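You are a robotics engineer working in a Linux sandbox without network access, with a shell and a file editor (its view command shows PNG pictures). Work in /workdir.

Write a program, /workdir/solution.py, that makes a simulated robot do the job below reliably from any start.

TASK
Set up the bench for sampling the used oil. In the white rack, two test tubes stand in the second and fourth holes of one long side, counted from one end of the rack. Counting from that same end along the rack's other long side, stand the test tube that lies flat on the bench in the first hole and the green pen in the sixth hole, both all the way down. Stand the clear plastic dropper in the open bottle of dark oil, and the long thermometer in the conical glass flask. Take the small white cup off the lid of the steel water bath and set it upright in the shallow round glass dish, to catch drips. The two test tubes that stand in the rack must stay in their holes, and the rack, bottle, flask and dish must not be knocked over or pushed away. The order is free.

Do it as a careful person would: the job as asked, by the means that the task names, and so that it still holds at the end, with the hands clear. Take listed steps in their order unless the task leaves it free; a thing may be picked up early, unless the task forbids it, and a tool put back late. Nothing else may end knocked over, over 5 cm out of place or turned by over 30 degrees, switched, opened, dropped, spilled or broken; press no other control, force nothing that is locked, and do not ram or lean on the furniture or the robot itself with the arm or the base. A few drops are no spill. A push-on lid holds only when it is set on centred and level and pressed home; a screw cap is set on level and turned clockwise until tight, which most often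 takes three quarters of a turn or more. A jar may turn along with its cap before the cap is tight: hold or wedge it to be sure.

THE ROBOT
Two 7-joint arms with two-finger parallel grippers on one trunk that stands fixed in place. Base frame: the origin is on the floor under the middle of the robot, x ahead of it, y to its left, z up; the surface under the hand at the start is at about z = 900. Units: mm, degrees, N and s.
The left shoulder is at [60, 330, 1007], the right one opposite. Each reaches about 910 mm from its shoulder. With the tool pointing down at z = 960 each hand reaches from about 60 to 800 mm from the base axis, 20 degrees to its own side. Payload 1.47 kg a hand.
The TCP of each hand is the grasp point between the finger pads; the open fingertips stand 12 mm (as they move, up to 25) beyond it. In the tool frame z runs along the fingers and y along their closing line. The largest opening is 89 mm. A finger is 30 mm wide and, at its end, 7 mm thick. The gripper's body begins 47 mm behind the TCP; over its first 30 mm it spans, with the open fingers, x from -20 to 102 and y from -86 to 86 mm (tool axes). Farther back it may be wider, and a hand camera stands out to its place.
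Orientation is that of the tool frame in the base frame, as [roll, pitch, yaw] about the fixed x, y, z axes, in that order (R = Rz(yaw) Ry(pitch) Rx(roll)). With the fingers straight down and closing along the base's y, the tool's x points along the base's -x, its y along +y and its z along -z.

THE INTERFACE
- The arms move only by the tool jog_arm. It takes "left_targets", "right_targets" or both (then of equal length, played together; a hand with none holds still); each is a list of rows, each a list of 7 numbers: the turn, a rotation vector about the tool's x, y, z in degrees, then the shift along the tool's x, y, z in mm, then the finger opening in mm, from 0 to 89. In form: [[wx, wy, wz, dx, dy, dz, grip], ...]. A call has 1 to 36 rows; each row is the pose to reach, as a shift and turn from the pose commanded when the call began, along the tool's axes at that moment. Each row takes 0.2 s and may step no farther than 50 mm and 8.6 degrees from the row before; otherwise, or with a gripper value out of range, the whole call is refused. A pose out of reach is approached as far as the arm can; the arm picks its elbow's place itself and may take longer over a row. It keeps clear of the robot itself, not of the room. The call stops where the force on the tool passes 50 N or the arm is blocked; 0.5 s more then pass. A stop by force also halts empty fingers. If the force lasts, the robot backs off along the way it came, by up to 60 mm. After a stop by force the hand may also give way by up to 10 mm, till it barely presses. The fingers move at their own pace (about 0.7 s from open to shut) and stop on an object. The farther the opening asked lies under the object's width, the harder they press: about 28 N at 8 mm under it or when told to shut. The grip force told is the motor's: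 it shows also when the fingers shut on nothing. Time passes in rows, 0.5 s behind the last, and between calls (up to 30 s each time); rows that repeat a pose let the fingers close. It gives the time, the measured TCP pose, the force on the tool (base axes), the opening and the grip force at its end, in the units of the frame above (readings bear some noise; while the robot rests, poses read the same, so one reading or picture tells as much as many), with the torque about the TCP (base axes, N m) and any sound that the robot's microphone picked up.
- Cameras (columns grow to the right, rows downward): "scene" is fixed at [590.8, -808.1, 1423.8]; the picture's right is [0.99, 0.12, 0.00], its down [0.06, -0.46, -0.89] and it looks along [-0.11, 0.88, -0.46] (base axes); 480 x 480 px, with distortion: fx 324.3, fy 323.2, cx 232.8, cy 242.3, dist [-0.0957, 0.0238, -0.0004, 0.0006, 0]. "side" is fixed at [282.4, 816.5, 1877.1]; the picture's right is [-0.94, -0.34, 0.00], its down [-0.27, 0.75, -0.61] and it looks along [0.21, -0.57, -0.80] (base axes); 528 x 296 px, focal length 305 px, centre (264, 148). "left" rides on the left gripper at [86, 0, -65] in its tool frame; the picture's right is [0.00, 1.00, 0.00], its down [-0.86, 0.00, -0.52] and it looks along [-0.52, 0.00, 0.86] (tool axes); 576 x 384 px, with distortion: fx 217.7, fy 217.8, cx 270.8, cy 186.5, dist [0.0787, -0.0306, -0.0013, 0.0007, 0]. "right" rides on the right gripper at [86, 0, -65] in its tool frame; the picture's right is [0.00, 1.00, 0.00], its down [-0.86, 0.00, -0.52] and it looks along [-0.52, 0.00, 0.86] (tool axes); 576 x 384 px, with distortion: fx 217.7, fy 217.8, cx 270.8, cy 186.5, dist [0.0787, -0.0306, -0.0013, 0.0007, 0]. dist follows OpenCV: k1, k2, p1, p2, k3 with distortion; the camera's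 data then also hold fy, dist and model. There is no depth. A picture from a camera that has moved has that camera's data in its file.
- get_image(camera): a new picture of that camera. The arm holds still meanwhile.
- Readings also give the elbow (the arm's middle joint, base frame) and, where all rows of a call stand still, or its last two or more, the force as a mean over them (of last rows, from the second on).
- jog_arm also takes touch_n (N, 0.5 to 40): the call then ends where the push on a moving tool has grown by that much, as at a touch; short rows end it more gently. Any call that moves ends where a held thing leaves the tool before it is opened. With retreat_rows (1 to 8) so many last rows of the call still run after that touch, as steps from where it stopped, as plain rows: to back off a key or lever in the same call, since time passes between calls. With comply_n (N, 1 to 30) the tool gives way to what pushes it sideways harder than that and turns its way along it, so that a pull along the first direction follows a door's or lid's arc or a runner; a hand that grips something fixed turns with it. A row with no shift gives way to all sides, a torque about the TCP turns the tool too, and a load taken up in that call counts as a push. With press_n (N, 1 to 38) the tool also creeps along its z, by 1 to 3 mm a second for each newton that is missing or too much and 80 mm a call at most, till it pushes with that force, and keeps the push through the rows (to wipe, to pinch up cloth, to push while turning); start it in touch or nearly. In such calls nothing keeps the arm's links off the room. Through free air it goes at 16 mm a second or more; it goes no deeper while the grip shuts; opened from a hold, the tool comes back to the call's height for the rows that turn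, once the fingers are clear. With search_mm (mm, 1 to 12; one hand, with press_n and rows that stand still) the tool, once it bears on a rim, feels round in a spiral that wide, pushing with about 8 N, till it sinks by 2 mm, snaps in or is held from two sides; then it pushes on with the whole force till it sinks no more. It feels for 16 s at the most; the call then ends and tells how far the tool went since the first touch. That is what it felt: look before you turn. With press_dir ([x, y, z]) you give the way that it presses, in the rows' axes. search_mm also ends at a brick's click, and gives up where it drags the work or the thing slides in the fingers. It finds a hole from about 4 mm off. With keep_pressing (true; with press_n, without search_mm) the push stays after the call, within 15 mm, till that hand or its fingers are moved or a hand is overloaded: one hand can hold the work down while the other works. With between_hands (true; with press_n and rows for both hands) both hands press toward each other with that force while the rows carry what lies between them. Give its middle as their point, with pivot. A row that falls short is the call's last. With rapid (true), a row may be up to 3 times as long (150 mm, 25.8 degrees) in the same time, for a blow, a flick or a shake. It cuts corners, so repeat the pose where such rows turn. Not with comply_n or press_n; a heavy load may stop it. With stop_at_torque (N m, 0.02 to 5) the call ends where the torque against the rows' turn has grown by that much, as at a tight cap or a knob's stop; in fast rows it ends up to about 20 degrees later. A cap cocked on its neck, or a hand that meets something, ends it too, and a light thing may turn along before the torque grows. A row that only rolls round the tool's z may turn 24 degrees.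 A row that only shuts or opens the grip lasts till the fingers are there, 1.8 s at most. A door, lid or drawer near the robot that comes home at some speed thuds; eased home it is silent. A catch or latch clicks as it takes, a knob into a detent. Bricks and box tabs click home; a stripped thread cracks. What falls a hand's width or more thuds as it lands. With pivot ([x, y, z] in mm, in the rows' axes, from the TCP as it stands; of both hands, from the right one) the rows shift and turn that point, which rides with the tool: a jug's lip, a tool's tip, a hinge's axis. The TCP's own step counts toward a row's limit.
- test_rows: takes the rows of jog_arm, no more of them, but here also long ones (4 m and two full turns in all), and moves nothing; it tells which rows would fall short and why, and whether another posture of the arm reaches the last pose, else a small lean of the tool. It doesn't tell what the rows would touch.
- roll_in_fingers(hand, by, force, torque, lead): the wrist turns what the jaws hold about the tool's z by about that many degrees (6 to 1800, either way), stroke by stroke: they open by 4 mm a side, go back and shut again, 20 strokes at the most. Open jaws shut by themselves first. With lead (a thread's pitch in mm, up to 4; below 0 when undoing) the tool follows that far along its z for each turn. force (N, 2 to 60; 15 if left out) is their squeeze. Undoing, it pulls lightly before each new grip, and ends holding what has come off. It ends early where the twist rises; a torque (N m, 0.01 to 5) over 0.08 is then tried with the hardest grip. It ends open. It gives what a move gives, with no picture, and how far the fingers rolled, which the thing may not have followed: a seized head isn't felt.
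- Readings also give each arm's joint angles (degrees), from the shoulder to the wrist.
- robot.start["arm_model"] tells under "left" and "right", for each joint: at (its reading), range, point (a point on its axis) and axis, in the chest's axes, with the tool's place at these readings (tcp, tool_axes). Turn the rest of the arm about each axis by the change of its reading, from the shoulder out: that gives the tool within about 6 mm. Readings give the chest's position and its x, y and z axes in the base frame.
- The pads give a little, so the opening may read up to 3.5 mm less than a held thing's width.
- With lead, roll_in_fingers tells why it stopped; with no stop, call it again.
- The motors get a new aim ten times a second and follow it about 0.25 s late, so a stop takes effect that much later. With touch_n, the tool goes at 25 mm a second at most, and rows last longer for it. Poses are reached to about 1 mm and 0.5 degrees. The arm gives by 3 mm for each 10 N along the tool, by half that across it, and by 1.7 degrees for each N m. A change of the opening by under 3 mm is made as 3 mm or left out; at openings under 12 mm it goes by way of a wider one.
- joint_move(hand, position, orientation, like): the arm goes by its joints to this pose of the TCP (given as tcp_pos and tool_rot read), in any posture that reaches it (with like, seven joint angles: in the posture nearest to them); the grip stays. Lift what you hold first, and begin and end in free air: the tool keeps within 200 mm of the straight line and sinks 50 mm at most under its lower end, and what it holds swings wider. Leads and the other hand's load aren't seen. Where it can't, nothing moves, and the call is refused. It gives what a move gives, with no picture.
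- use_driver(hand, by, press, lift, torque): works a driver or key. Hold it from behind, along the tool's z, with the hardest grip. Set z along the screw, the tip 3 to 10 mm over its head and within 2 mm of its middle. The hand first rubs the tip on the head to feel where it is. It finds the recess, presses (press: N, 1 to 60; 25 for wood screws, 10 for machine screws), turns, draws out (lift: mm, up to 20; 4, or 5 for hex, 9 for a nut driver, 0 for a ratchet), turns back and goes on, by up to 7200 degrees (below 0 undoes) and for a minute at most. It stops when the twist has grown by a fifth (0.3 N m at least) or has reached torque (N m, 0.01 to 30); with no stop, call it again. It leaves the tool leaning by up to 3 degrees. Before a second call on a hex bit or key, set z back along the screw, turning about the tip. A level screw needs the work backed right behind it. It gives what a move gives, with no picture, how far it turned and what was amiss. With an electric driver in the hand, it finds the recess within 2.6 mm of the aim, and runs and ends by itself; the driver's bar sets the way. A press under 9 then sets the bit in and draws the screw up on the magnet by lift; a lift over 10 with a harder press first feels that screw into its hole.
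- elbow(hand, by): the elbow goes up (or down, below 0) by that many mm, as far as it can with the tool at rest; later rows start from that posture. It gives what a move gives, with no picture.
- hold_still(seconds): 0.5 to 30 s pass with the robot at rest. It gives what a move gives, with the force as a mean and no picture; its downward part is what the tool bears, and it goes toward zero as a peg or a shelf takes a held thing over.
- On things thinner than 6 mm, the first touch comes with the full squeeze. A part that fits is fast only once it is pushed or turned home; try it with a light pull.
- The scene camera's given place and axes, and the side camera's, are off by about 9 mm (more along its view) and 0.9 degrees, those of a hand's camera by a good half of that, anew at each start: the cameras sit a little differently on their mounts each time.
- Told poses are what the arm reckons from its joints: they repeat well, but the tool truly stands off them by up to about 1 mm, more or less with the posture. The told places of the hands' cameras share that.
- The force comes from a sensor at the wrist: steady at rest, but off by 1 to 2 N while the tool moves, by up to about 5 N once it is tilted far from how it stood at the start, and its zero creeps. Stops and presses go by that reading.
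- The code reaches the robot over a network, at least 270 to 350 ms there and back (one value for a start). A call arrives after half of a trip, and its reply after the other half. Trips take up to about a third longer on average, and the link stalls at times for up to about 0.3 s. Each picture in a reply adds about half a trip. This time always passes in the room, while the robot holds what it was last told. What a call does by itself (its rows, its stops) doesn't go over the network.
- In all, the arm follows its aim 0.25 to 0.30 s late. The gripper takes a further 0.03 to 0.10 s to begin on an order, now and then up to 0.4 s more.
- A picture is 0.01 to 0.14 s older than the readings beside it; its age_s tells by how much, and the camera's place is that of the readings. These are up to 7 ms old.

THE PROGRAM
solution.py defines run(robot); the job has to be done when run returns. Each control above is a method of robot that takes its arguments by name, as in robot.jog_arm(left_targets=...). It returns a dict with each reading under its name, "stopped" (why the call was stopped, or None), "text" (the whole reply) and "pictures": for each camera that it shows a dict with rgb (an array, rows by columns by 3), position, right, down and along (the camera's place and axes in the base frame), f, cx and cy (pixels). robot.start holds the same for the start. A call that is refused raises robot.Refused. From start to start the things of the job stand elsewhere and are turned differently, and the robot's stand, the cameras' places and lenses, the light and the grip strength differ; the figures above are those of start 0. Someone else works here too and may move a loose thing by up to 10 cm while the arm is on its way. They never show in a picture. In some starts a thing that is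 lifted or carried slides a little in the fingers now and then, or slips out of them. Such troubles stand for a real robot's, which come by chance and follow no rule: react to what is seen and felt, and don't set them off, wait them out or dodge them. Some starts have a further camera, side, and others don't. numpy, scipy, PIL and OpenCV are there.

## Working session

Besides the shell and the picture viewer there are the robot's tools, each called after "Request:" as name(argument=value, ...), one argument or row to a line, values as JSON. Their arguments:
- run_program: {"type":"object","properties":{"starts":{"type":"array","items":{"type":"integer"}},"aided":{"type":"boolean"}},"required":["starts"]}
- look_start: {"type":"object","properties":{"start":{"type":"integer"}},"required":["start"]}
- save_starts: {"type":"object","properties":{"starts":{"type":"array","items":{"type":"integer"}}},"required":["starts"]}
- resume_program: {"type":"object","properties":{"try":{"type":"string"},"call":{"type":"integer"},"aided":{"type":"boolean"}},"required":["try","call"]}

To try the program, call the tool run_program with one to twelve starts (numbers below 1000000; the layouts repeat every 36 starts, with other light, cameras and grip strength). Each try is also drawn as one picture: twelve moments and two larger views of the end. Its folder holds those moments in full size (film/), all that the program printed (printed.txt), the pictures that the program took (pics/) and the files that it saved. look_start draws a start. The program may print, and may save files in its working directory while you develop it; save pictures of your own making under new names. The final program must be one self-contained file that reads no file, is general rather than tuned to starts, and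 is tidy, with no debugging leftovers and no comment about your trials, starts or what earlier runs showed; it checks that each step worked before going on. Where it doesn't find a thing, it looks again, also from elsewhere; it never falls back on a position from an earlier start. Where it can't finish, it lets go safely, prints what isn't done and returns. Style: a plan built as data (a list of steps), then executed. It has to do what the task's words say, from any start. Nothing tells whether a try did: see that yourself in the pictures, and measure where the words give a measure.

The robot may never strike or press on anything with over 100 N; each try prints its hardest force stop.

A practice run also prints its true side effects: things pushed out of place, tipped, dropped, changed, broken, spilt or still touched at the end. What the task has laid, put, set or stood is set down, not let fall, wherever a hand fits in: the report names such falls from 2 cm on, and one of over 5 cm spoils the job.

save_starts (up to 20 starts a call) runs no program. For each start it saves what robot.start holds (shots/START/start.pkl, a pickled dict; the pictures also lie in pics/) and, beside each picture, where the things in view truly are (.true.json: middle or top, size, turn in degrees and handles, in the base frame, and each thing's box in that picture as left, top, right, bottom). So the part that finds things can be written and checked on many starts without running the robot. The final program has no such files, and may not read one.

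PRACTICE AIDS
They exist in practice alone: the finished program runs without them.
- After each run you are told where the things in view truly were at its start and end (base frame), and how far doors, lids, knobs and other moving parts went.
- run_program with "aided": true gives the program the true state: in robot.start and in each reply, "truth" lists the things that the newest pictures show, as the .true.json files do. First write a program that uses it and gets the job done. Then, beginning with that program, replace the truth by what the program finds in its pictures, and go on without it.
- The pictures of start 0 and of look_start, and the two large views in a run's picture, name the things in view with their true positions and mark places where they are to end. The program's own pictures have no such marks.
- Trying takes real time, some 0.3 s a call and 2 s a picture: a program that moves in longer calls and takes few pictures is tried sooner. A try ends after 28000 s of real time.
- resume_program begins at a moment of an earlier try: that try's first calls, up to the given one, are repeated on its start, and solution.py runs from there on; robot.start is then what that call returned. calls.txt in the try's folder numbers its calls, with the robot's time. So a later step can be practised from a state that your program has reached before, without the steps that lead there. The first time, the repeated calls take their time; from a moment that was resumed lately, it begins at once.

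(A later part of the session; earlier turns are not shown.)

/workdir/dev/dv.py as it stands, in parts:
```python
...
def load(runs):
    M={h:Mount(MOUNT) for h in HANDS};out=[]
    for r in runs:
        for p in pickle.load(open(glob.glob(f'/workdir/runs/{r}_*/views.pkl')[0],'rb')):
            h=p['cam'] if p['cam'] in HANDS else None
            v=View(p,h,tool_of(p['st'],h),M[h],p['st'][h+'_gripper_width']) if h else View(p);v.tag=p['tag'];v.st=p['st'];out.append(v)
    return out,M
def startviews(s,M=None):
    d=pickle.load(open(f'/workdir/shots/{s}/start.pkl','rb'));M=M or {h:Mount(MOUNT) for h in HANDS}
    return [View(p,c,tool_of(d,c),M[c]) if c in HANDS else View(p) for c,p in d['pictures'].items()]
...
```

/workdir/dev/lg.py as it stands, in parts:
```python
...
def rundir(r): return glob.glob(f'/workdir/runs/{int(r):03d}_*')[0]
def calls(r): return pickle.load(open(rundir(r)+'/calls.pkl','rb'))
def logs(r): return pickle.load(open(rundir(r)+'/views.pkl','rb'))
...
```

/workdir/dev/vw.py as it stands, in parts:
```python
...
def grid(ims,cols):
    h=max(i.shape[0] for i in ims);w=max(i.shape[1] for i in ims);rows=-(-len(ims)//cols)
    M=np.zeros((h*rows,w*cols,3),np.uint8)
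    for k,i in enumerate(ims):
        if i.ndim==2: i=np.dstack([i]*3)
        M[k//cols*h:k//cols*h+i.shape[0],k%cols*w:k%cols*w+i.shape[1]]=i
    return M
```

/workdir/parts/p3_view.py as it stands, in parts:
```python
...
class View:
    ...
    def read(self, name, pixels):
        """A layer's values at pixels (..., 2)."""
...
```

```bash
cd /workdir; cat parts/p9_work.py dev/aid.py dev/lg.py dev/truthy.py dev/dv.py dev/lib.py dev/vw.py
```

```text
# ---------------------------------------------------------------- the work

SURVEY_SPOTS = ((430, -260), (720, -220), (720, 90), (430, 40), (390, 380))
LID_SPOT = (565, 630, LID_Z)


class Worker:
    def __init__(self, robot):
        self.arms = Arms(robot)
        self.bench = None
        self.rest = {}

    # ------------------------------------------------------------ getting about

    def space(self, hand, without=(), opening=None, other_at_rest=False):
        other = OTHER[hand]
        spheres = self.arms.spheres(other, self.rest[other] if other_at_rest else None)
        return Space(hand, self.bench.solids(without), spheres, opening or self.arms.opening[hand], self.arms.load[hand])

    def rate(self, hand, ways, without=(), now=None):
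        """The best of the ways for this arm with the other one at rest: (cost, posture, way), or None."""
        now = self.arms.joints(hand) if now is None else now
        return self.space(hand, without, 40.0, True).best_posture(now, ways) if ways else None

    def go(self, hand, ways, without=(), near=None):
        """Takes the hand to the start of the best way that it can get to, and gives that way."""
        shunned = []
        for _ in range(3):
            space = self.space(hand, without)
            best = space.best_posture(self.arms.joints(hand) if near is None else near, ways, shunned)
            if best is None:
                break
            if self.arms.travel(hand, space, best[1]):
                return best[2]
            shunned.append(best[1])
        raise Setback('no free way for the arm')

    def choose_rests(self):
        """For each arm a folded posture as far from the work as the room allows."""
        for hand in HANDS:
            q = np.array([[swing, lift, 0, 95, 0, 80 - lift, 0] for swing in range(-120, 1, 10) for lift in (-30, -45)], float)
            room = Space(hand, self.bench.solids(), np.array([[0, 0, -1e3, 1]]), 89.0).gap(q)
            over_bench = apply(np.linalg.inv(self.bench.frame), link_frames(hand, q)[:, 7, :3, 3])[:, 0]
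            cost = np.maximum(over_bench - 100, 0) / 10 + np.abs(q[:, 0] + 60) / 10 + np.maximum(60 - room, 0)
            self.rest[hand] = q[cost.argmin()]

    def park(self, hand):
        goal = np.r_[self.rest[hand][:6], np.clip(self.arms.joints(hand)[6], -90, 90)]
        resting = np.linalg.norm(self.arms.tool(hand)[:3, 3] - link_frames(hand, goal)[7, :3, 3]) < 20
        if not resting and not self.arms.travel(hand, self.space(hand), goal):
            raise Setback('no free way for the arm')

    # ------------------------------------------------------------ looking

    def view_ways(self, hand, target, distance, **options):
        return view_ways(self.bench, self.arms.mounts[hand], hand, target, distance, self.arms.opening[hand],
                         self.arms.load[hand], **options)

    def look_at(self, hand, target, distance, near=None, **options):
        self.park(OTHER[hand])
        self.go(hand, self.view_ways(hand, target, distance, **options), near=near)
        return self.arms.look(hand)

    def best_eye(self, target, distance, **options):
        """The hand that gets the better look at the target."""
        rated = {hand: self.rate(hand, self.view_ways(hand, target, distance, **options)) for hand in HANDS}
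        costs = {hand: best[0] for hand, best in rated.items() if best}
        if not costs:
            raise Setback('no place to look from')
        return min(costs, key=costs.get)

    def survey(self):
        self.find_bench()
        self.choose_rests()
        spots = [apply(self.bench.frame, [*spot, BENCH_Z]) for spot in SURVEY_SPOTS]
        eyes = [self.best_eye(spot, 330.0, without=('unseen', 'bench')) for spot in spots]
        views = list(self.arms.start_views)
        for hand in HANDS:
            views += [self.look_at(hand, spot, 330.0, without=('unseen', 'bench'))
                      for spot, eye in zip(spots, eyes) if eye == hand]
        self.find_all(views)
        self.bench.unseen = []

    # ------------------------------------------------------------ rods

    def choose_grasp(self, name, into):
        """The hand and grasp that best serve both to take the rod and to stand it in its place."""
        rod, best = self.bench.places[name], (np.inf, None, None)
        for cost, grasp in standing_grasps(name):
            for hand in HANDS:
                if cost + 12 > best[0]:
                    break
                taking = self.rate(hand, grasp_ways(self.bench, hand, name, rod, grasp), (name,), EASY_POSTURE)
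                if taking and cost + taking[0] + 6 < best[0]:
                    ways = insertion_ways(self.bench, hand, name, into, grasp.held(name, rod))
                    standing = self.rate(hand, ways, (name,), EASY_POSTURE)
                    if standing and cost + taking[0] + standing[0] < best[0]:
                        best = cost + taking[0] + standing[0], hand, grasp
        return best

    def take_rod(self, hand, name, grasp):
        """Takes the lying rod and lifts it; False if it no longer lies where it did."""
        arms, opening = self.arms, grasp.opening(name)
        self.park(OTHER[hand])
        arms.grip(hand, opening)
        planned = self.bench.places[name]
        hover = self.go(hand, grasp_ways(self.bench, hand, name, planned, grasp))[1][0]
        rod = self.locate(name, hand)
        tool = grasp.tool(rod, opening)
        distance, angle = pose_gap(tool, grasp.tool(planned, opening))
        corners = [hover, shifted(tool, 30 * UP), shifted(tool, 7 * UP)]
        if distance > 12 or angle > 8 or not clear_ways([(0, corners)], self.bench.solids((name, 'bench')), opening, 1.5):
            return False
        arms.glide(hand, corners[1:])
        arms.feel(hand, shifted(tool, -5 * UP))
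        landed = arms.tool(hand)
        if landed[2, 3] - tool[2, 3] > 2.5:
            arms.glide(hand, corners[1::-1])
            raise Setback('the fingers came down on something')
        seat = shifted(landed, TIP_ROOM * UP)
        snug = 2 * RODS[name].radius + 4
        seats = [seat]
        if grasp.roll:
            arms.jog(hand, [seat] * 2, [snug] * 2)
            seats = [shifted(seat, grasp.tool(rod, snug)[:3, 3] - tool[:3, 3])]
        arms.jog(hand, seats * 3, [arms.opening[hand]] + [max(2 * RODS[name].radius - 9, 0.0)] * 2)
        if not RODS[name].radius * 2 - 4.5 < arms.width(hand) < RODS[name].radius * 2 + 4:
            arms.grip(hand, opening)
            arms.glide(hand, corners[1::-1])
            raise Setback('the fingers missed the ' + name)
        self.held = grasp.held(name, rod)
        arms.load[hand] = rod_spheres(name, self.held)
        del self.bench.places[name]
        arms.glide(hand, corners[1::-1])
        return True

    def choose_shift(self, name, into):
        """How to lay a rod down where it can be taken for standing: hand, grasp, and its new place."""
        rod, bench = self.bench.places[name], self.bench
        takings, standings = [], []
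        for hand in HANDS:
            found = []
            for cost, grasp in shifting_grasps(name):
                if len(found) < 3 or cost + 4 < min(f[0] for f in found):
                    taking = self.rate(hand, grasp_ways(bench, hand, name, rod, grasp), (name,), EASY_POSTURE)
                    found += [(cost + taking[0], hand, grasp)] if taking else []
            takings += sorted(found, key=lambda f: f[0])[:2]
            for cost, grasp in standing_grasps(name):
                if sum(s[1] == hand and s[0] < cost + 10 for s in standings) > 1:
                    break
                ways = insertion_ways(bench, hand, name, into, grasp.held(name, lying(name, rod.foot, 0)))
                standing = self.rate(hand, ways, (name,), EASY_POSTURE)
                standings += [(cost + standing[0], hand, grasp)] if standing else []
        standings = [s for hand in HANDS for s in sorted((s for s in standings if s[1] == hand), key=lambda s: s[0])[:2]]

        def cheapest(options, spot):
            best = (np.inf, None, None)
            for cost, hand, grasp in sorted(options, key=lambda option: option[0]):
                if cost + 8 < best[0]:
                    step = self.rate(hand, grasp_ways(bench, hand, name, spot, grasp)[:2], (name,), EASY_POSTURE)
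                    if step and cost + step[0] < best[0]:
                        best = cost + step[0], hand, grasp
            return best

        plans = []
        for cost, spot in free_spots(bench, name)[:400] if takings and standings else ():
            second = cheapest(standings, spot)
            first = cheapest(takings, spot) if second[1] else second
            if first[1]:
                plans.append((cost + first[0] + second[0], first[1], first[2], spot))
                if len(plans) == 14:
                    break
        return min(plans, key=lambda plan: plan[0], default=(np.inf, None, None, None))

    def lay_rod(self, hand, name, grasp, spot):
        arms = self.arms
        _, corners, _ = self.go(hand, grasp_ways(self.bench, hand, name, spot, grasp))
        arms.glide(hand, [corners[1], shifted(corners[2], 7 * UP)])
        arms.feel(hand, shifted(corners[2], -5 * UP), 2.5)
        arms.load[hand] = None
        self.bench.places[name] = spot
        arms.jog(hand, [shifted(arms.tool(hand), (1.0 + abs(grasp.roll) / 8) * UP)] * 3, [grasp.opening(name)] * 3)
        arms.glide(hand, corners[1::-1])

    def insert(self, hand, name, into):
        arms = self.arms
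        best = self.rate(hand, insertion_ways(self.bench, hand, name, into, self.held))
        if not best:
            raise Setback('no way into the ' + into)
        self.relocate(into, hand, self.bench.mouth(name, into)[0], best[1])
        above, down, back, away = self.go(hand, insertion_ways(self.bench, hand, name, into, self.held))[1]
        mouth, floor = self.bench.mouth(name, into)
        axis = unit(above[:3, 3] - down[:3, 3])
        near = shifted(above, (mouth[2] + 10 - CARRY_Z) / axis[2] * axis)
        arms.glide(hand, [near])
        self.hover_check(hand, name, into)
        arms.jog(hand, [near])
        arms.feel(hand, shifted(down, -5 * axis))
        print(name, 'left to go', (arms.tool(hand)[:3, 3] - down[:3, 3]).round(1), arms.force(hand))
        arms.load[hand] = None
        arms.jog(hand, [shifted(arms.tool(hand), 0.5 * axis)] * 3, [release_opening(name)] * 3)
        self.bench.stood[name] = into
        arms.glide(hand, [back, away], 15.0)

    def stand(self, name, into):
        for _ in range(5):
            cost, hand, grasp = self.choose_grasp(name, into)
            print(name, round(cost), hand, grasp) if hand else None
            if cost > 45:
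                shift_cost, shifter, first, spot = self.choose_shift(name, into)
                print('shift', shift_cost, shifter, first, spot)
                if shift_cost < cost + 10:
                    if self.take_rod(shifter, name, first):
                        self.lay_rod(shifter, name, first, spot)
                    continue
            if hand is None:
                raise Setback('no way to take the ' + name)
            if self.take_rod(hand, name, grasp):
                return self.insert(hand, name, into)
        raise Setback('could not get hold of the ' + name)

    # ------------------------------------------------------------ the cup

    def choose_cup_grasp(self):
        best = (np.inf, None, None)
        for tilt, hand in product((0, 15, 30, -15, 45, -30, 58), HANDS):
            taking = self.rate(hand, cup_ways(self.bench, self.bench.places['cup'], tilt, ('bath',)), ('cup',), EASY_POSTURE)
            setting = taking and self.rate(hand, self.dish_ways(tilt), ('cup',), EASY_POSTURE)
            if setting and taking[0] + setting[0] < best[0]:
                best = taking[0] + setting[0], hand, tilt
        return best

    def dish_ways(self, tilt):
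        rim = np.r_[self.bench.places['dish'][:2], VESSELS['dish'].floor_z + CUP_HEIGHT]
        return cup_ways(self.bench, rim, tilt, ('bench', 'dish'))

    def set_cup(self, name, into):
        arms = self.arms
        spot = apply(self.bench.frame, LID_SPOT)
        eye = self.best_eye(spot, 260.0, without=('bath',))
        self.find_near('cup', [self.look_at(eye, spot, 260.0, without=('bath',))])
        _, hand, tilt = self.choose_cup_grasp()
        print('cup', hand, tilt)
        if hand is None:
            raise Setback('no way to take the cup')
        self.park(OTHER[hand])
        arms.grip(hand, CUP_OPENING)
        _, corners, (azimuth, _) = self.go(hand, cup_ways(self.bench, self.bench.places['cup'], tilt, ('bath',)))
        rim = self.locate('cup', hand)
        grasp = cup_grasp(rim, azimuth, tilt)
        corners = [corners[0], shifted(grasp, 45 * UP), grasp]
        arms.glide(hand, [corners[1], shifted(grasp, 25 * UP)])
        arms.feel(hand, grasp)
        print('cup width', arms.grip(hand, 2 * CUP_RADIUS - 6))
        arms.load[hand] = np.array([[*CUP_IN_HAND, 24.0]])
        del self.bench.places['cup']
        arms.glide(hand, corners[1::-1])
        best = self.rate(hand, self.dish_ways(tilt))
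        self.relocate('dish', hand, self.bench.places['dish'], best[1])
        _, corners, _ = self.go(hand, self.dish_ways(tilt))
        arms.glide(hand, [corners[1], shifted(corners[2], 14 * UP)])
        arms.feel(hand, shifted(corners[2], -5 * UP), 2.5)
        print('cup left to go', (arms.tool(hand)[:3, 3] - corners[2][:3, 3]).round(1), arms.force(hand))
        arms.load[hand] = None
        arms.jog(hand, [shifted(arms.tool(hand), 0.5 * UP)] * 3, [CUP_OPENING] * 3)
        self.bench.stood['cup'] = 'dish'
        arms.glide(hand, corners[1::-1])
from truthy import *
import traceback
class Tap:
    """records calls and pictures"""
    def __init__(s,robot):
        s.robot=robot;s.start=robot.start;s.Refused=robot.Refused;s.calls=[];s.truth=robot.start.get('truth');s.n=0
    def __getattr__(s,n):
        def f(**k):
            t=time.time()
            try: r=getattr(s.robot,n)(**k)
            except s.robot.Refused as e: s.calls.append((n,k,{'refused':str(e)},None,0));print('  refused',n,str(e)[:80]);raise
            s.truth=r.get('truth',s.truth);s.n+=1
            s.calls.append((n,k,{a:b for a,b in r.items() if a not in('pictures','truth')},r.get('truth'),time.time()-t))
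            if r.get('stopped') and 'as was asked' not in r['stopped']: print('  stop',s.n,r['stopped'][:200])
            return r
        return f
def start_no(): return int(os.getcwd().split('start')[-1])
def log_views(w,tap):
    w.log=[]
    old=w.arms.view
    def view(camera,picture):
        v=old(camera,picture);w.log.append(dict(picture=picture,hand=v.hand,tool=v.tool,opening=v.opening,load=v.load,truth=tap.truth,call=tap.n,joints={h:w.arms.joints(h) for h in HANDS},tag=' '.join(f.name for f in traceback.extract_stack()[-6:-2])));return v
    w.arms.view=view
    for c,p in tap.start['pictures'].items(): view(c,p)
class Aided(Worker):
    def find_bench(s):
        s.bench=Bench(room_of(start_no()));s.known=true_places(LAY[start_no()%36])
    def update(s,names):
        T=s.arms.robot.truth;P=true_places(T)
        r=[t for t in T if t['name']=='test tube rack'];old=s.known['rack']
        if r:
            yaw=bearing(old.frame[:3,0]);yaw+=(r[0]['yaw']-yaw+90)%180-90;P['rack']=Rack(pose(turn(UP,yaw),[*r[0]['centre'][:2],HOLE_LEVEL]),old.side)
        else: P.pop('rack',None)
        for n in names:
            if n in P: s.known[n]=P[n]
            else: print('  not in truth',n)
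            s.bench.places[n]=s.known[n]
    def find_all(s,views):
        s.bench.places.update({n:p for n,p in s.known.items() if n!='cup'});s.bench.unseen=[]
        for h in HANDS:
            eyes=[]
            try:
                for k in range(2): eyes.append(s.look_at(h,s.bench.places['rack'].frame[:3,3],230.,unlike=eyes,without=('rack','standing tubes')).eye)
            except Setback as e: print('  rack look',h,e)
        for n in('test tube','dropper','bottle','flask'):
            p=s.bench.places[n];p=p.at(75) if n in RODS else p;o=dict(without=(n,'bench'),least_lean=0 if n in RODS else 25)
            try: s.look_at(s.best_eye(p,220.,**o),p,220.,**o)
            except Setback as e: print('  extra look',n,e)
    def find_near(s,name,views): s.update([name])
    def locate(s,name,hand):
        s.arms.look(hand);s.update([name]);return s.bench.places[name]
    def relocate(s,name,hand,target,near):
        s.look_at(hand,target,210.,near,without=(name,'standing tubes','bench'),least_lean=25 if name in('bottle','flask') else 0);s.update([name])
    def hover_check(s,hand,name,into):
        s.arms.look(hand)
        if name=='test tube': s.arms.look('scene')
def run(robot):
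    tap=Tap(robot);w=Aided(tap);log_views(w,tap);t0=time.time()
    try:
        w.survey()
        for f,n,i in((w.stand,'test tube','rack'),(w.stand,'pen','rack'),(w.stand,'dropper','bottle'),(w.set_cup,'cup','dish'),(w.stand,'thermometer','flask')):
            try: f(n,i)
            except Setback as e:
                print('SETBACK',n,type(e).__name__,str(e)[:200])
                for h in HANDS:
                    if w.arms.load[h] is not None:
                        w.arms.load[h]=None;w.arms.look(h);w.arms.look('scene')
                        if w.arms.width(h)>2: return
            print(' t',w.arms.readings['time'],round(time.time()-t0))
        for n in('rack','bottle','flask','dish'):
            p=w.bench.places[n];p=p.frame[:3,3] if n=='rack' else p;o=dict(without=(n,'standing tubes','bench',*RODS),least_lean=25)
            try: w.look_at(w.best_eye(p,260.,**o),p,260.,**o)
            except Setback as e: print('final look',n,e)
    finally:
        pickle.dump(w.log,open('views.pkl','wb'));pickle.dump(tap.calls,open('calls.pkl','wb'));print('real',round(time.time()-t0),'in calls',round(sum(c[4] for c in tap.calls)))
from truthy import *
def rundir(r): return glob.glob(f'/workdir/runs/{int(r):03d}_*')[0]
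def calls(r): return pickle.load(open(rundir(r)+'/calls.pkl','rb'))
def logs(r): return pickle.load(open(rundir(r)+'/views.pkl','rb'))
def mkviews(r,M=None):
    M=M or {h:Mount(MOUNT) for h in HANDS};out=[]
    for l in logs(r):
        v=View(l['picture'],l['hand'],l['tool'],M.get(l['hand']),l['opening'],l['load']);v.tag=l['tag'];v.truth=l['truth'];v.call=l['call'];out.append(v)
    return out,M
def sheet(vs,idx,cols=3,k=1,out='a.png'):
    ims=[]
    for i in idx:
        im=big(vs[i],k);cv2.putText(im,f"{i} {vs[i].hand} {vs[i].tag[-30:]}",(3,14),0,.45,(0,0,255));ims.append(im)
    cv2.imwrite(out,grid(ims,cols))
def inhand(r):
    """pose of the things near a hand, in its tool frame, call by call"""
    for i,(n,k,rd,T,dt) in enumerate(calls(r)):
        if 'time' not in rd or not T or n=='get_image': continue
        for h in HANDS:
            if rd[h+'_finger_force']<5: continue
            I=np.linalg.inv(tool_of(rd,h))
            for t in T:
                nm=NAMES.get(t['name'],t['name'])
                if nm in RODS:
                    rod=true_rod(nm,t).moved(I);s=-(rod.foot-[0,0,20])@rod.axis
                    if np.linalg.norm(rod.at(np.clip(s,0,RODS[nm].length))-[0,0,20])<25: yield i+1,n,h,nm,rod,rd
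                elif nm=='cup' and np.linalg.norm(apply(I,t['centre']))<50: yield i+1,n,h,nm,Rod(apply(I,t['centre']),np.array([0,0,t['tilt']])),rd
if __name__=='__main__':
    if sys.argv[1]=='hand':
        for i,n,h,nm,rod,rd in inhand(sys.argv[2]): print(i,n[:3],h[0],nm[:4],rod.foot.round(),round(np.degrees(np.arctan2(rod.axis[2],rod.axis[0]))) if nm!='cup' else rod.axis[2],rd[h+'_gripper_width'],rd[h+'_finger_force'])
    if sys.argv[1]=='list':
        print([(i,l['hand'],l['tag'].split()[-2:]) for i,l in enumerate(logs(sys.argv[2]))])
    if sys.argv[1]=='show': sheet(mkviews(sys.argv[2])[0],eval(sys.argv[3]),int(sys.argv[4]),float(sys.argv[5]))
from dv import *
NAMES={'pen':'pen','dropper':'dropper','lab thermometer':'thermometer','used engine oil bottle':'bottle','conical flask':'flask','petri dish':'dish','small white cup':'cup','test tube rack':'rack'}
def tdir(t):
    return heading(t['yaw'])*np.cos(np.radians(t['tilt']))+UP*np.sin(np.radians(t['tilt']))
def true_rod(name,t):
    d=tdir(t)*(1 if name in('test tube','thermometer') else -1)
    return Rod(np.array(t['centre'])-d*RODS[name].length/2,d)
def true_places(things,old=None):
    P=dict(old or {});rk=[np.array(t['top']) for t in things if t['name']=='rk'];st=[]
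    for t in things:
        n=NAMES.get(t['name'])
        if t['name']=='test tube':
            if abs(t['tilt'])<45 : n='test tube'
            else: st.append(np.array(t['centre']))
        if n in RODS: P[n]=true_rod(n,t)
        elif n in VESSELS: P[n]=np.r_[t['centre'][:2],VESSELS[n].rim_z]
        elif n=='cup': P[n]=np.r_[t['centre'][:2],t['foot_top_z'][1]]
    if len(rk)==2 and len(st)>=2 and 'rack' not in P:
        mid=(rk[0]+rk[1])/2;u=unit(rk[1]-rk[0]);m=np.mean(st[:2],0)
        if (m-mid)@u>0: u=-u
        n=np.cross(UP,u);side=int(np.sign((m-mid)@n))
        P['rack']=Rack(pose(turn(UP,bearing(u)),np.r_[(mid+16*side*n)[:2],HOLE_LEVEL]),side)
    return P
def true_bench(s):
    b=Bench(room_of(s));b.places=true_places(LAY[s%36]);b.unseen=[];return b
from ex import *
def tool_of(st,h): return pose(Rotation.from_euler('xyz',st[h+'_tool_rot'],degrees=True).as_matrix(),st[h+'_tcp_pos'])
def load(runs):
    M={h:Mount(MOUNT) for h in HANDS};out=[]
    for r in runs:
        for p in pickle.load(open(glob.glob(f'/workdir/runs/{r}_*/views.pkl')[0],'rb')):
            h=p['cam'] if p['cam'] in HANDS else None
            v=View(p,h,tool_of(p['st'],h),M[h],p['st'][h+'_gripper_width']) if h else View(p);v.tag=p['tag'];v.st=p['st'];out.append(v)
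    return out,M
def startviews(s,M=None):
    d=pickle.load(open(f'/workdir/shots/{s}/start.pkl','rb'));M=M or {h:Mount(MOUNT) for h in HANDS}
    return [View(p,c,tool_of(d,c),M[c]) if c in HANDS else View(p) for c,p in d['pictures'].items()]
def pj(v,P):
    uv=v.project(np.array(P,float).reshape(-1,3));uv[uv[:,0]<-900]=np.nan;return uv
View.proj=pj;View.C=property(lambda v:v.camera)
def ortho(v,P):
    pix=v.project(P.points).astype(np.float32);return cv2.remap(np.ascontiguousarray(v.rgb[...,::-1]),pix,None,cv2.INTER_CUBIC)
def u8(a,lo,hi): return np.clip((a-lo)/(hi-lo)*255,0,255).astype(np.uint8)
import glob,os,sys,pickle,json,time
for _f in sorted(glob.glob('/workdir/parts/p*.py')):
    exec(compile(open(_f).read(),_f,'exec'))
np.set_printoptions(precision=2,suppress=True,linewidth=200)
from lib import *
LAY=pickle.load(open('/workdir/dev/layouts.pkl','rb'))
def room_of(s):
    """start-0 coordinates -> base coordinates of start s"""
    cup=[t for t in LAY[s%36] if t['name'].startswith('small')][0]
    R=turn(UP,cup['yaw']+90); return pose(R,np.array([*cup['centre'][:2],0])-R@[570,685,0])
class V:
    def __init__(s,c,room=None):
        s.rgb=c['rgb'];s.C=pose(np.stack([c['right'],c['down'],c['along']],1),c['position'])
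        if room is not None: s.C=np.linalg.inv(room)@s.C
        s.K=np.array([[c['f'],0,c['cx']],[0,c.get('fy',c['f']),c['cy']],[0,0,1]]);s.d=np.array(c.get('dist',np.zeros(5)),float)
    def proj(s,P):
        p=apply(np.linalg.inv(s.C),np.reshape(P,(-1,3)))
        uv=cv2.projectPoints(p,np.zeros(3),np.zeros(3),s.K,s.d)[0][:,0]
        uv[(p[:,2]<5)|(np.hypot(p[:,0],p[:,1])>1.7*p[:,2])]=np.nan
        return uv
    def ray(s,uv):
        n=cv2.undistortPoints(np.array(uv,float).reshape(-1,1,2),s.K,s.d)[:,0]
        return unit(np.c_[n,np.ones(len(n))]@s.C[:3,:3].T)
    def on(s,uv,z=900,ax=2):
        r=s.ray(uv);o=s.C[:3,3];return o+r*((z-o[ax])/r[:,ax])[:,None]
def start_view(s,cam):
    d=pickle.load(open(f'/workdir/shots/{s}/start.pkl','rb'));return V(d['pictures'][cam],room_of(s))
def tri(*obs):
    A=np.zeros((3,3));b=np.zeros(3)
    for v,uv in obs:
        r=v.ray(uv)[0];M=np.eye(3)-np.outer(r,r);A+=M;b+=M@v.C[:3,3]
    p=np.linalg.solve(A,b);return p,[round(float(np.linalg.norm(v.proj(p)[0]-uv)),1) for v,uv in obs]
def poly(img,v,P,k,col,n=12):
    P=np.array(P,float)
    Q=np.concatenate([np.linspace(a,b,n) for a,b in zip(P[:-1],P[1:])]) if n else P
    uv=(v.proj(Q)+.5)*k-.5
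    for a,b in zip(uv[:-1],uv[1:]):
        if np.isfinite(a).all() and np.isfinite(b).all() and np.abs(a).max()<1e4 and np.abs(b).max()<1e4: cv2.line(img,tuple(int(x*16) for x in a),tuple(int(x*16) for x in b),col,1,cv2.LINE_AA,4)
def box(img,v,lo,hi,k,col,T=np.eye(4)):
    c=np.array([lo,hi],float)
    for ax in range(3):
        for i in(0,1):
            for j in(0,1):
                a=np.zeros(3);o=[x for x in range(3) if x!=ax];a[o[0]]=c[i,o[0]];a[o[1]]=c[j,o[1]];b=a.copy();a[ax]=c[0,ax];b[ax]=c[1,ax]
                poly(img,v,apply(T,[a,b]),k,col)
def big(v,k): return cv2.resize(np.ascontiguousarray(v.rgb[...,::-1]),None,fx=k,fy=k,interpolation=cv2.INTER_CUBIC)
def grid(ims,cols):
    h=max(i.shape[0] for i in ims);w=max(i.shape[1] for i in ims);rows=-(-len(ims)//cols)
    M=np.zeros((h*rows,w*cols,3),np.uint8)
    for k,i in enumerate(ims):
        if i.ndim==2: i=np.dstack([i]*3)
        M[k//cols*h:k//cols*h+i.shape[0],k%cols*w:k%cols*w+i.shape[1]]=i
    return M
```

```bash
cd /workdir/dev; ls ../runs; python - <<'E'
import re
s=open('lg.py').read()
s=s.replace("def rundir(r): return glob.glob(f'/workdir/runs/{int(r):03d}_*')[0]","def rundir(r):\n    a,_,b=str(r).partition('.');return sorted(glob.glob(f'/workdir/runs/{int(a):03d}_start{b or \"*\"}'))[0]")
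open('lg.py','w').write(s)
E
cat > mv.py <<'E'
from lg import *
def moves(r):
    last={}
    for i,(n,k,rd,T,dt) in enumerate(calls(r)):
        if not T: continue
        for t in T:
            nm=t['name']
            if nm in('rk',) or (nm=='test tube'): continue
            c=np.array(t['centre'])
            if nm in last and np.linalg.norm(c-last[nm][0])>3 and abs(c[2]-last[nm][0][2])<3 and (c[2]<990 or nm.startswith('small')):
                held=any(rd.get(h+'_finger_force',0)>5 for h in HANDS)
                d={h:np.linalg.norm(np.array(rd[h+'_tcp_pos'])-last[nm][0]).round() for h in HANDS} if 'time' in rd and 'left_tcp_pos' in rd else None
                if not held or (d and min(d.values())>150): print(r,'call',i+1,'(last seen',last[nm][2],')',n,nm,(c-last[nm][0]).round(),'yaw',round(t['yaw']-last[nm][1]),'t',rd.get('time'),d)
            last[nm]=(c,t['yaw'],i+1)
if __name__=='__main__':
    for r in sys.argv[1:]: moves(r)
E
python mv.py 8 9.100 9.115 9.130 9.159; cat ../runs/009_start100/printed.txt; cat ../runs/009_start115/printed.txt;  cat ../runs/009_start130/printed.txt
```

```text
003_start0
004_start0
005_start0
006_start0
007_start0
008_start1
009_start100
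009_start115
009_start130
009_start159
test tube 20 left Grasp(grip=122, pitch=0, camera_at_foot=False, roll=0.0)
test tube left to go [-0.4 -1.  -1.1] [-1.6  0.   6.1]
 t 131.2 184
pen 25 right Grasp(grip=114, pitch=25, camera_at_foot=False, roll=0.0)
SETBACK pen Setback the fingers missed the pen
 t 161.8 219
shift 44.35186821959246 right Grasp(grip=111.6, pitch=0, camera_at_foot=True, roll=0) Rod(foot=array([ 459. , -392.5,  906.5]), axis=array([-0., -1.,  0.]))
dropper 26 right Grasp(grip=137, pitch=25, camera_at_foot=False, roll=0.0)
  refused joint_move it found no way there; nothing moved
dropper left to go [ 0.5 -0.9 -3.6] [-0.7 -0.1  2.7]
 t 251.4 352
cup left -30
cup width 29.0
cup left to go [ 0.1 -1.1  1.4] [-0.6 -0.4  1.6]
 t 306.6 415
thermometer 29 right Grasp(grip=195, pitch=12, camera_at_foot=False, roll=0.0)
thermometer left to go [-0.8  0.4  0.9] [-0.9  0.4  0.3]
 t 371.4 502
real 519 in calls 486
test tube 16 right Grasp(grip=122, pitch=0, camera_at_foot=False, roll=0.0)
test tube left to go [ 0.8 -0.2  0.5] [ 2.3  1.8 -0.3]
 t 99.3 150
shift 35.11940247416939 right Grasp(grip=71.0, pitch=0, camera_at_foot=True, roll=0) Rod(foot=array([680.,  10., 905.]), axis=array([-1.,  0.,  0.]))
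pen 18 right Grasp(grip=114, pitch=25, camera_at_foot=False, roll=0.0)
SETBACK pen Setback the fingers missed the pen
 t 153.2 217
dropper 19 right Grasp(grip=137, pitch=0, camera_at_foot=False, roll=0.0)
dropper left to go [ 0.2  0.4 -3.1] [ 1.5  1.9 -0.4]
 t 194.6 280
cup left 45
cup width 29.1
cup left to go [0.  0.6 0.6] [-0.9 -0.3  0.6]
 t 240.5 345
thermometer 16 right Grasp(grip=175, pitch=0, camera_at_foot=False, roll=0.0)
thermometer left to go [-0.7  0.2  0.6] [1.7 1.5 0.5]
 t 290.2 405
real 423 in calls 406
shift 42.18676857266588 right Grasp(grip=75.0, pitch=-20, camera_at_foot=False, roll=0) Rod(foot=array([521.5 ,  55.05, 908.2 ]), axis=array([0.5 , 0.87, 0.  ]))
test tube 28 left Grasp(grip=122, pitch=0, camera_at_foot=False, roll=0.0)
test tube left to go [-0.  -0.3 65.8] [-0.3  0.1 -0.5]
 t 156.5 225
shift 34.327754166172056 right Grasp(grip=42.6, pitch=-20, camera_at_foot=False, roll=0) Rod(foot=array([ 609., -191.,  905.]), axis=array([0., 1., 0.]))
pen 15 right Grasp(grip=114, pitch=12, camera_at_foot=False, roll=0.0)
pen left to go [-0.3  1.3 -0.3] [-0.1 -0.1  0. ]
 t 233.3 327
dropper 15 right Grasp(grip=137, pitch=12, camera_at_foot=False, roll=0.0)
  refused joint_move it found no way there; nothing moved
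  refused joint_move it found no way there; nothing moved
dropper left to go [ -1.1   0.8 118.6] [-0.1  0.1  0.3]
 t 280.8 382
cup left 45
cup width 29.2
cup left to go [ 0.1  0.  -0.2] [-0.2  0.1 -0.4]
 t 320.3 429
thermometer 28 right Grasp(grip=195, pitch=24, camera_at_foot=False, roll=0.0)
thermometer left to go [-0.1 -0.   2.1] [-0.2  0.1  0.7]
 t 378.3 499
real 520 in calls 488Traceback (most recent call last):
  File "/workdir/dev/mv.py", line 16, in <module>
    for r in sys.argv[1:]: moves(r)
                           ~~~~~^^^
  File "/workdir/dev/mv.py", line 14, in moves
    last[nm]=(c,t['yaw'],i+1)
                ~^^^^^^^
KeyError: 'yaw'
```

```bash
cd /workdir/dev; sed -i "s/t\['yaw'\]/t.get('yaw',0)/g" mv.py; python mv.py 8 9.100 9.115 9.130 9.159; cat > cl.py <<'E'
from lg import *
C=calls(sys.argv[1]);a,b=int(sys.argv[2]),int(sys.argv[3]);nm=sys.argv[4] if len(sys.argv)>4 else None
for i,(n,k,rd,T,dt) in enumerate(C):
    if a<=i+1<=b:
        h=k.get('hand') or k.get('camera') or [x for x in HANDS if x+'_targets' in k][0]
        t=[(np.round(t['centre']).tolist(),round(t.get('yaw',0)),round(t.get('tilt',0))) for t in T or [] if nm and t['name'].endswith(nm)]
        if h+'_tcp_pos' in rd: print(i+1,n[:5],h[0],len(k.get(h+'_targets',[])),k.get('touch_n',''),rd['time'],np.round(rd[h+'_tcp_pos']).tolist(),rd[h+'_gripper_width'],rd[h+'_wrist_force'],(rd['stopped'] or '')[:30],t)
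        else: print(i+1,n,h,t)
E
python - <<'E'
from lg import *
for r in('9.100','9.115','9.130'):
    print(r,[(l['call'],l['tag'].split()[-2]) for l in logs(r) if l['tag'].split()[-2] in('locate','hover_check')])
E
```

```text
8 call 68 (last seen 67 ) jog_arm pen [-2.  3.  0.] yaw 7 t 141.4 {'left': np.float64(1096.0), 'right': np.float64(60.0)}
8 call 69 (last seen 68 ) jog_arm pen [-6.  0. -1.] yaw 32 t 143.8 {'left': np.float64(1092.0), 'right': np.float64(147.0)}
9.100 call 73 (last seen 72 ) jog_arm pen [68. 42.  1.] yaw 14 t 154.2 {'left': np.float64(817.0), 'right': np.float64(64.0)}
9.115 call 77 (last seen 76 ) jog_arm pen [59.  3.  0.] yaw 0 t 145.8 {'left': np.float64(781.0), 'right': np.float64(62.0)}
9.130 call 110 (last seen 109 ) jog_arm pen [-8.  2. -1.] yaw 17 t 230.8 {'left': np.float64(817.0), 'right': np.float64(53.0)}
9.159 call 94 (last seen 93 ) jog_arm pen [-2.  4.  0.] yaw 1 t 192.2 {'left': np.float64(59.0), 'right': np.float64(1183.0)}
9.159 call 95 (last seen 94 ) jog_arm pen [-7.  1. -2.] yaw 27 t 194.8 {'left': np.float64(147.0), 'right': np.float64(1185.0)}
9.100 []
9.115 []
9.130 []
```

```bash
cd /workdir/dev; python cl.py 9.100 68 77 pen; python cl.py 9.115 73 80 pen; python cl.py 9.130 76 82 'test tube' | cut -c1-250; python - <<'E'
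from lg import *
for r in('9.130',):
    print(r,[(i,l['call'],l['tag'].split()[-3]) for i,l in enumerate(logs(r))])
E
```

```text
68 joint l 0  143.2 [108.0, 600.0, 1263.0] 29.0 [0.1, -0.3, 0.0]  [([460.0, -45.0, 905.0], -85, 0)]
69 jog_a r 1  145.5 [108.0, -601.0, 1263.0] 31.8 [-0.3, 0.3, 0.0]  [([460.0, -45.0, 905.0], -85, 0)]
70 joint r 0  147.7 [409.0, -391.0, 1249.0] 31.8 [0.0, 0.2, 0.0]  [([460.0, -45.0, 905.0], -85, 0)]
71 joint r 0  150.6 [422.0, -22.0, 1095.0] 31.8 [0.0, 0.2, 0.0]  [([460.0, -45.0, 905.0], -85, 0)]
72 get_image right [([460.0, -45.0, 905.0], -85, 0)]
73 jog_a r 7  154.2 [455.0, 10.0, 937.0] 31.8 [-0.2, 0.1, 0.2]  [([528.0, -3.0, 906.0], -71, 126)]
74 jog_a r 5 3.0 156.2 [455.0, 9.0, 928.0] 31.8 [-0.5, 0.0, 1.0] stopped in row 5 (right hand): [([528.0, -3.0, 906.0], -71, 126)]
75 jog_a r 3  157.9 [455.0, 9.0, 930.0] 2.4 [-0.3, 0.2, 0.1]  [([528.0, -3.0, 906.0], -71, 126)]
76 jog_a r 1  159.2 [455.0, 9.0, 930.0] 32.5 [-0.3, 0.2, 0.2]  [([528.0, -3.0, 906.0], -71, 126)]
77 jog_a r 8  161.8 [421.0, -20.0, 1095.0] 32.5 [-0.3, 0.3, -0.4]  [([528.0, -3.0, 906.0], -71, 126)]
73 jog_a r 1  137.8 [571.0, -13.0, 1091.0] 31.7 [0.0, 0.2, 0.2]  [([610.0, 9.0, 905.0], 0, 0)]
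74 joint r 0  140.5 [571.0, -1.0, 1094.0] 31.7 [0.7, 0.3, -0.2]  [([610.0, 9.0, 905.0], 0, 0)]
75 joint r 0  143.1 [555.0, 10.0, 1095.0] 31.7 [1.1, 1.0, -0.1]  [([610.0, 9.0, 905.0], 0, 0)]
76 get_image right [([610.0, 9.0, 905.0], 0, 0)]
77 jog_a r 7  145.8 [557.0, 9.0, 937.0] 31.7 [0.8, 0.4, 0.1]  [([669.0, 12.0, 905.0], 0, 0)]
78 jog_a r 5 3.0 147.7 [557.0, 8.0, 929.0] 31.7 [0.9, 0.8, 0.2] stopped in row 5 (right hand): [([669.0, 12.0, 905.0], 0, 0)]
79 jog_a r 3  149.3 [556.0, 8.0, 930.0] 3.5 [0.8, 1.0, -0.4]  [([669.0, 12.0, 905.0], 0, 0)]
80 jog_a r 1  150.8 [556.0, 8.0, 930.0] 31.7 [0.8, 1.0, -0.4]  [([669.0, 12.0, 905.0], 0, 0)]
76 jog_a l 1  149.6 [719.0, 192.0, 1105.0] 16.1 [-0.1, -0.1, -0.7]  [([734.0, 199.0, 1059.0], -157, 93), ([770.0, 181.0, 979.0], 158, 92), ([784.0, 123.0, 979.0], 158, 92)]
77 jog_a l 29 3.0 151.9 [719.0, 192.0, 1092.0] 16.1 [-0.3, 0.1, -0.5] stopped in row 7 (left hand):  [([735.0, 199.0, 1046.0], -156, 93), ([771.0, 181.0, 979.0], 158, 92), ([785.0, 122.0, 979.0], 158, 92)]
78 jog_a l 3  153.6 [719.0, 192.0, 1093.0] 29.2 [-0.3, -0.1, -0.5]  [([731.0, 197.0, 979.0], -154, 96), ([771.0, 181.0, 979.0], 158, 92), ([785.0, 122.0, 979.0], 158, 92)]
79 jog_a l 10  156.5 [678.0, 173.0, 1086.0] 29.2 [-0.1, -0.4, -0.3]  [([731.0, 197.0, 979.0], -154, 96), ([771.0, 181.0, 979.0], 158, 92), ([785.0, 122.0, 979.0], 158, 92)]
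80 joint l 0  163.8 [578.0, 316.0, 1354.0] 29.2 [-0.4, -0.2, -0.4]  [([731.0, 197.0, 979.0], -154, 96), ([771.0, 181.0, 979.0], 158, 92), ([785.0, 122.0, 979.0], 158, 92)]
81 joint l 0  165.9 [289.0, 545.0, 1340.0] 29.2 [0.1, -0.5, 0.0]  [([731.0, 197.0, 979.0], -154, 96), ([771.0, 181.0, 979.0], 158, 92), ([785.0, 122.0, 979.0], 158, 92)]
82 joint l 0  167.9 [130.0, 451.0, 1292.0] 29.2 [-0.1, 0.1, 0.0]  [([731.0, 197.0, 979.0], -154, 96), ([771.0, 181.0, 979.0], 158, 92), ([785.0, 122.0, 979.0], 158, 92)]
9.130 [(0, 0, '_run_code'), (1, 0, '_run_code'), (2, 0, '_run_code'), (3, 0, '_run_code'), (4, 5, 'run'), (5, 7, 'run'), (6, 9, 'run'), (7, 13, 'run'), (8, 15, 'run'), (9, 22, 'survey'), (10, 24, 'survey'), (11, 30, 'survey'), (12, 33, 'survey'), (13, 38, 'survey'), (14, 40, 'survey'), (15, 43, 'survey'), (16, 45, 'survey'), (17, 48, 'stand'), (18, 64, 'stand'), (19, 71, 'insert'), (20, 74, 'stand'), (21, 75, 'stand'), (22, 86, 'stand'), (23, 98, 'stand'), (24, 104, 'insert'), (25, 107, 'stand'), (26, 115, 'stand'), (27, 125, 'insert'), (28, 128, 'stand'), (29, 137, 'run'), (30, 140, 'run'), (31, 147, 'set_cup'), (32, 157, 'stand'), (33, 164, 'insert'), (34, 168, 'stand'), (35, 176, '<module>'), (36, 178, '<module>'), (37, 180, '<module>'), (38, 183, '<module>')]
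```

```bash
cd /workdir/dev; python lg.py hand 9.130 | awk '{k=$3 $4 $5 $6 $7 $8 $9; if(k!=p) print; p=k}' | cut -c1-80; python cl.py 9.130 126 131 dropper
```

```text
51 jog r test [-70.   0.  -3.] 20 14.8 21.9
52 jog r test [-71.   0.  -1.] 19 14.8 21.8
53 joi r test [-71.   1.  -2.] 19 14.8 22.0
54 jog r test [-70.  -0.  -2.] 20 14.8 21.1
55 jog r test [-70.   0.  -3.] 20 14.8 21.7
67 jog l test [-123.    1.   18.] 0 16.1 21.2
68 jog l test [-123.    0.   17.] 0 16.1 21.2
69 joi l test [-115.   23.   39.] -17 16.1 20.1
70 joi l test [-120.    5.   31.] -9 16.1 20.4
72 joi l test [-121.    0.   16.] 2 16.1 20.3
73 jog l test [-121.   -0.   11.] 4 16.1 20.2
76 jog l test [-121.   -0.   14.] 3 16.1 20.5
77 jog l test [-121.    0.   14.] 3 16.1 20.4
89 jog r pen [-40.  -2.   9.] 22 9.2 16.7
90 jog r pen [-39.  -1.   8.] 22 9.2 16.6
91 joi r pen [-39.  -2.   9.] 22 9.2 16.3
92 jog r pen [-39.  -2.   8.] 22 9.2 15.9
93 jog r pen [-40.  -2.   8.] 22 9.2 16.4
101 jog r pen [-112.    1.   48.] -12 12.4 23.8
102 jog r pen [-112.    1.   47.] -12 12.4 24.1
105 joi r pen [27.  0. 17.] 168 12.0 23.5
106 jog r pen [26.  0. 17.] 168 12.0 23.9
109 jog r pen [27.  0. 18.] 168 12.0 22.8
118 jog r drop [-135.   -0.   50.] -12 12.8 22.3
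119 jog r drop [-136.   -0.   49.] -10 12.8 22.6
124 joi r drop [ 16. -11.  21.] 167 12.8 22.1
128 jog r drop [16. -0. 17.] 163 12.8 22.8
129 jog r drop [16. -0. 15.] 162 12.8 22.3
131 jog r drop [16. -1. 16.] 163 12.8 22.8
132 jog r drop [16.  0. 15.] 162 12.8 22.7
145 jog l cup [-8. -0. 22.] 1 29.2 11.9
146 jog l cup [-8.  0. 23.] 1 29.2 12.2
147 joi l cup [-7.  0. 23.] 48 29.2 11.4
148 joi l cup [-7.  2. 22.] 22 29.2 11.9
150 joi l cup [-7.  1. 22.] 9 29.2 11.4
151 jog l cup [-7.  2. 22.] 9 29.2 12.4
152 jog l cup [-6.  1. 22.] 8 28.8 11.4
162 jog r ther [-179.   -0.  106.] -24 10.8 22.8
163 jog r ther [-179.    1.  106.] -24 10.8 22.6
164 joi r ther [-178.    1.  108.] -23 10.3 21.2
165 joi r ther [-169.   31.  120.] -29 10.3 21.3
172 jog r ther [-190.    1.   61.] -5 10.3 20.9
173 jog r ther [-190.   -1.   61.] -5 10.3 20.7
126 get_image right [([595.0, -104.0, 1048.0], 157, 75)]
127 joint_move right []
128 jog_a r 8  270.4 [697.0, -137.0, 1225.0] 12.8 [-0.1, -0.1, -0.4]  [([722.0, -130.0, 1160.0], 14, 95)]
129 jog_a r 2  271.7 [698.0, -138.0, 1185.0] 12.8 [0.0, 0.0, -0.6]  [([723.0, -129.0, 1120.0], 21, 96)]
130 get_image right [([723.0, -129.0, 1120.0], 21, 96)]
131 jog_a r 1  273.3 [697.0, -136.0, 1185.0] 12.8 [-0.1, 0.2, -0.8]  [([721.0, -128.0, 1120.0], 20, 95)]
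```

```bash
cd /workdir/dev; python lg.py show 9.130 "[19,20,27,28]" 2 1.3
```

```text
(no output)
```

View /workdir/dev/a.png

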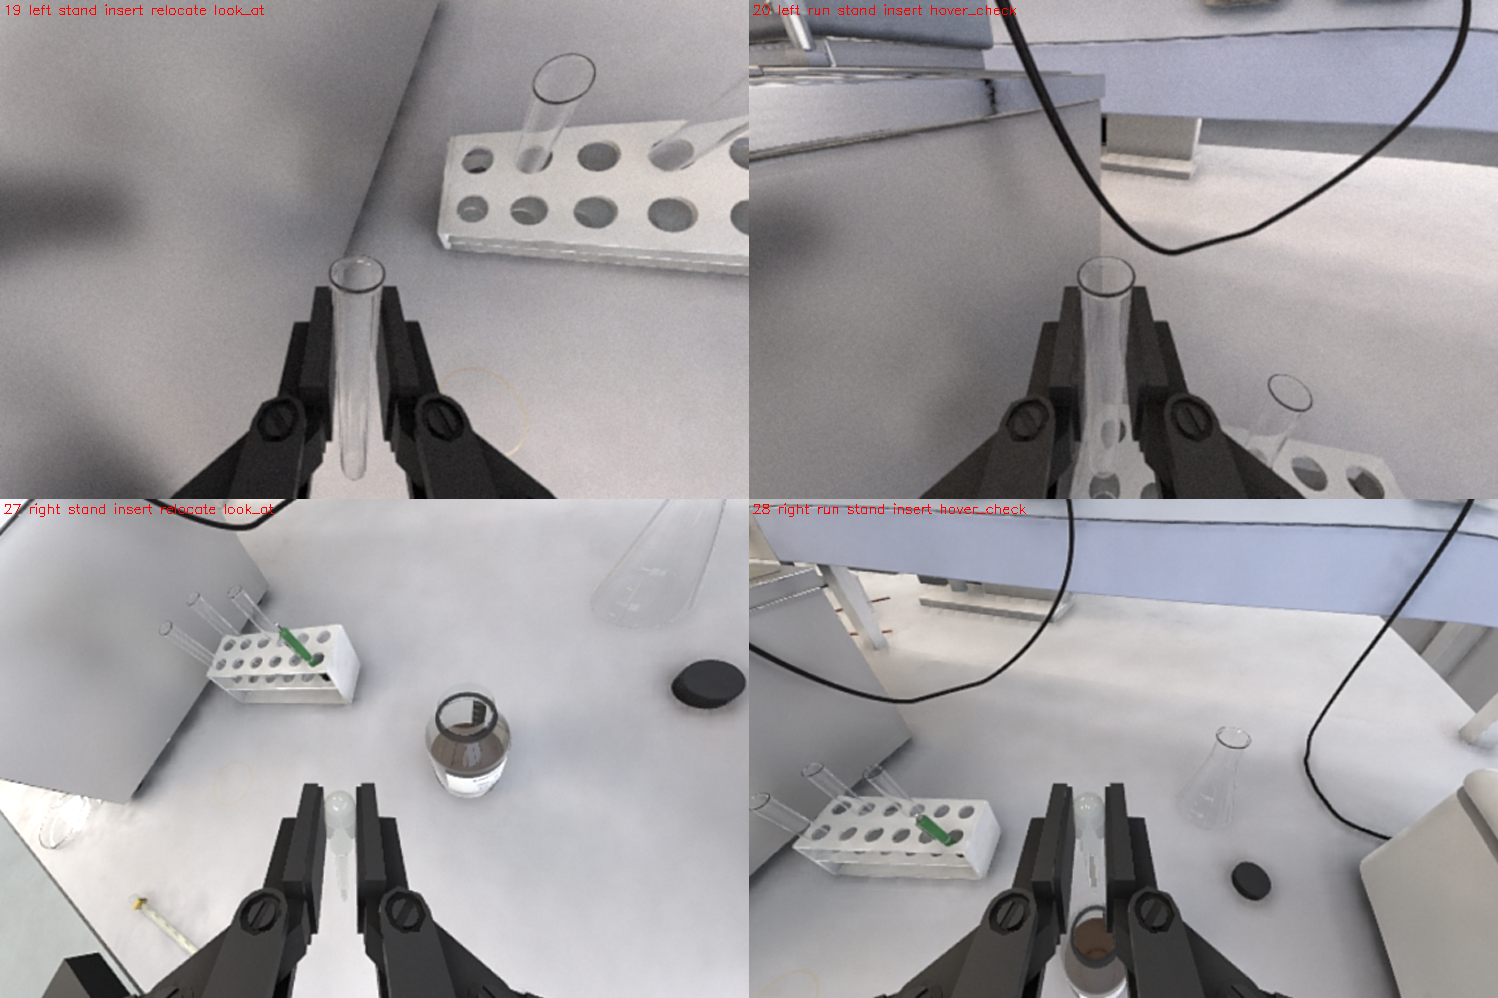

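```bash
cd /workdir/dev; cat > r0.py <<'E'
from lg import *
ims=[]
for s in eval(sys.argv[1]):
    vs=startviews(s);row=[]
    d=pickle.load(open(f'/workdir/shots/{s}/start.pkl','rb'))
    by=dict(zip(d['pictures'],vs))
    for c in('scene','left','right'):
        im=big(by[c],1);im=cv2.resize(im,None,fx=330/im.shape[0],fy=330/im.shape[0],interpolation=cv2.INTER_AREA);cv2.putText(im,f'{s} {c}',(3,14),0,.5,(0,0,255));row.append(im)
    ims.append(np.hstack(row))
cv2.imwrite('a.png',grid(ims,1))
E
python r0.py "[2,15,21,26]"
```

```text
(no output)
```

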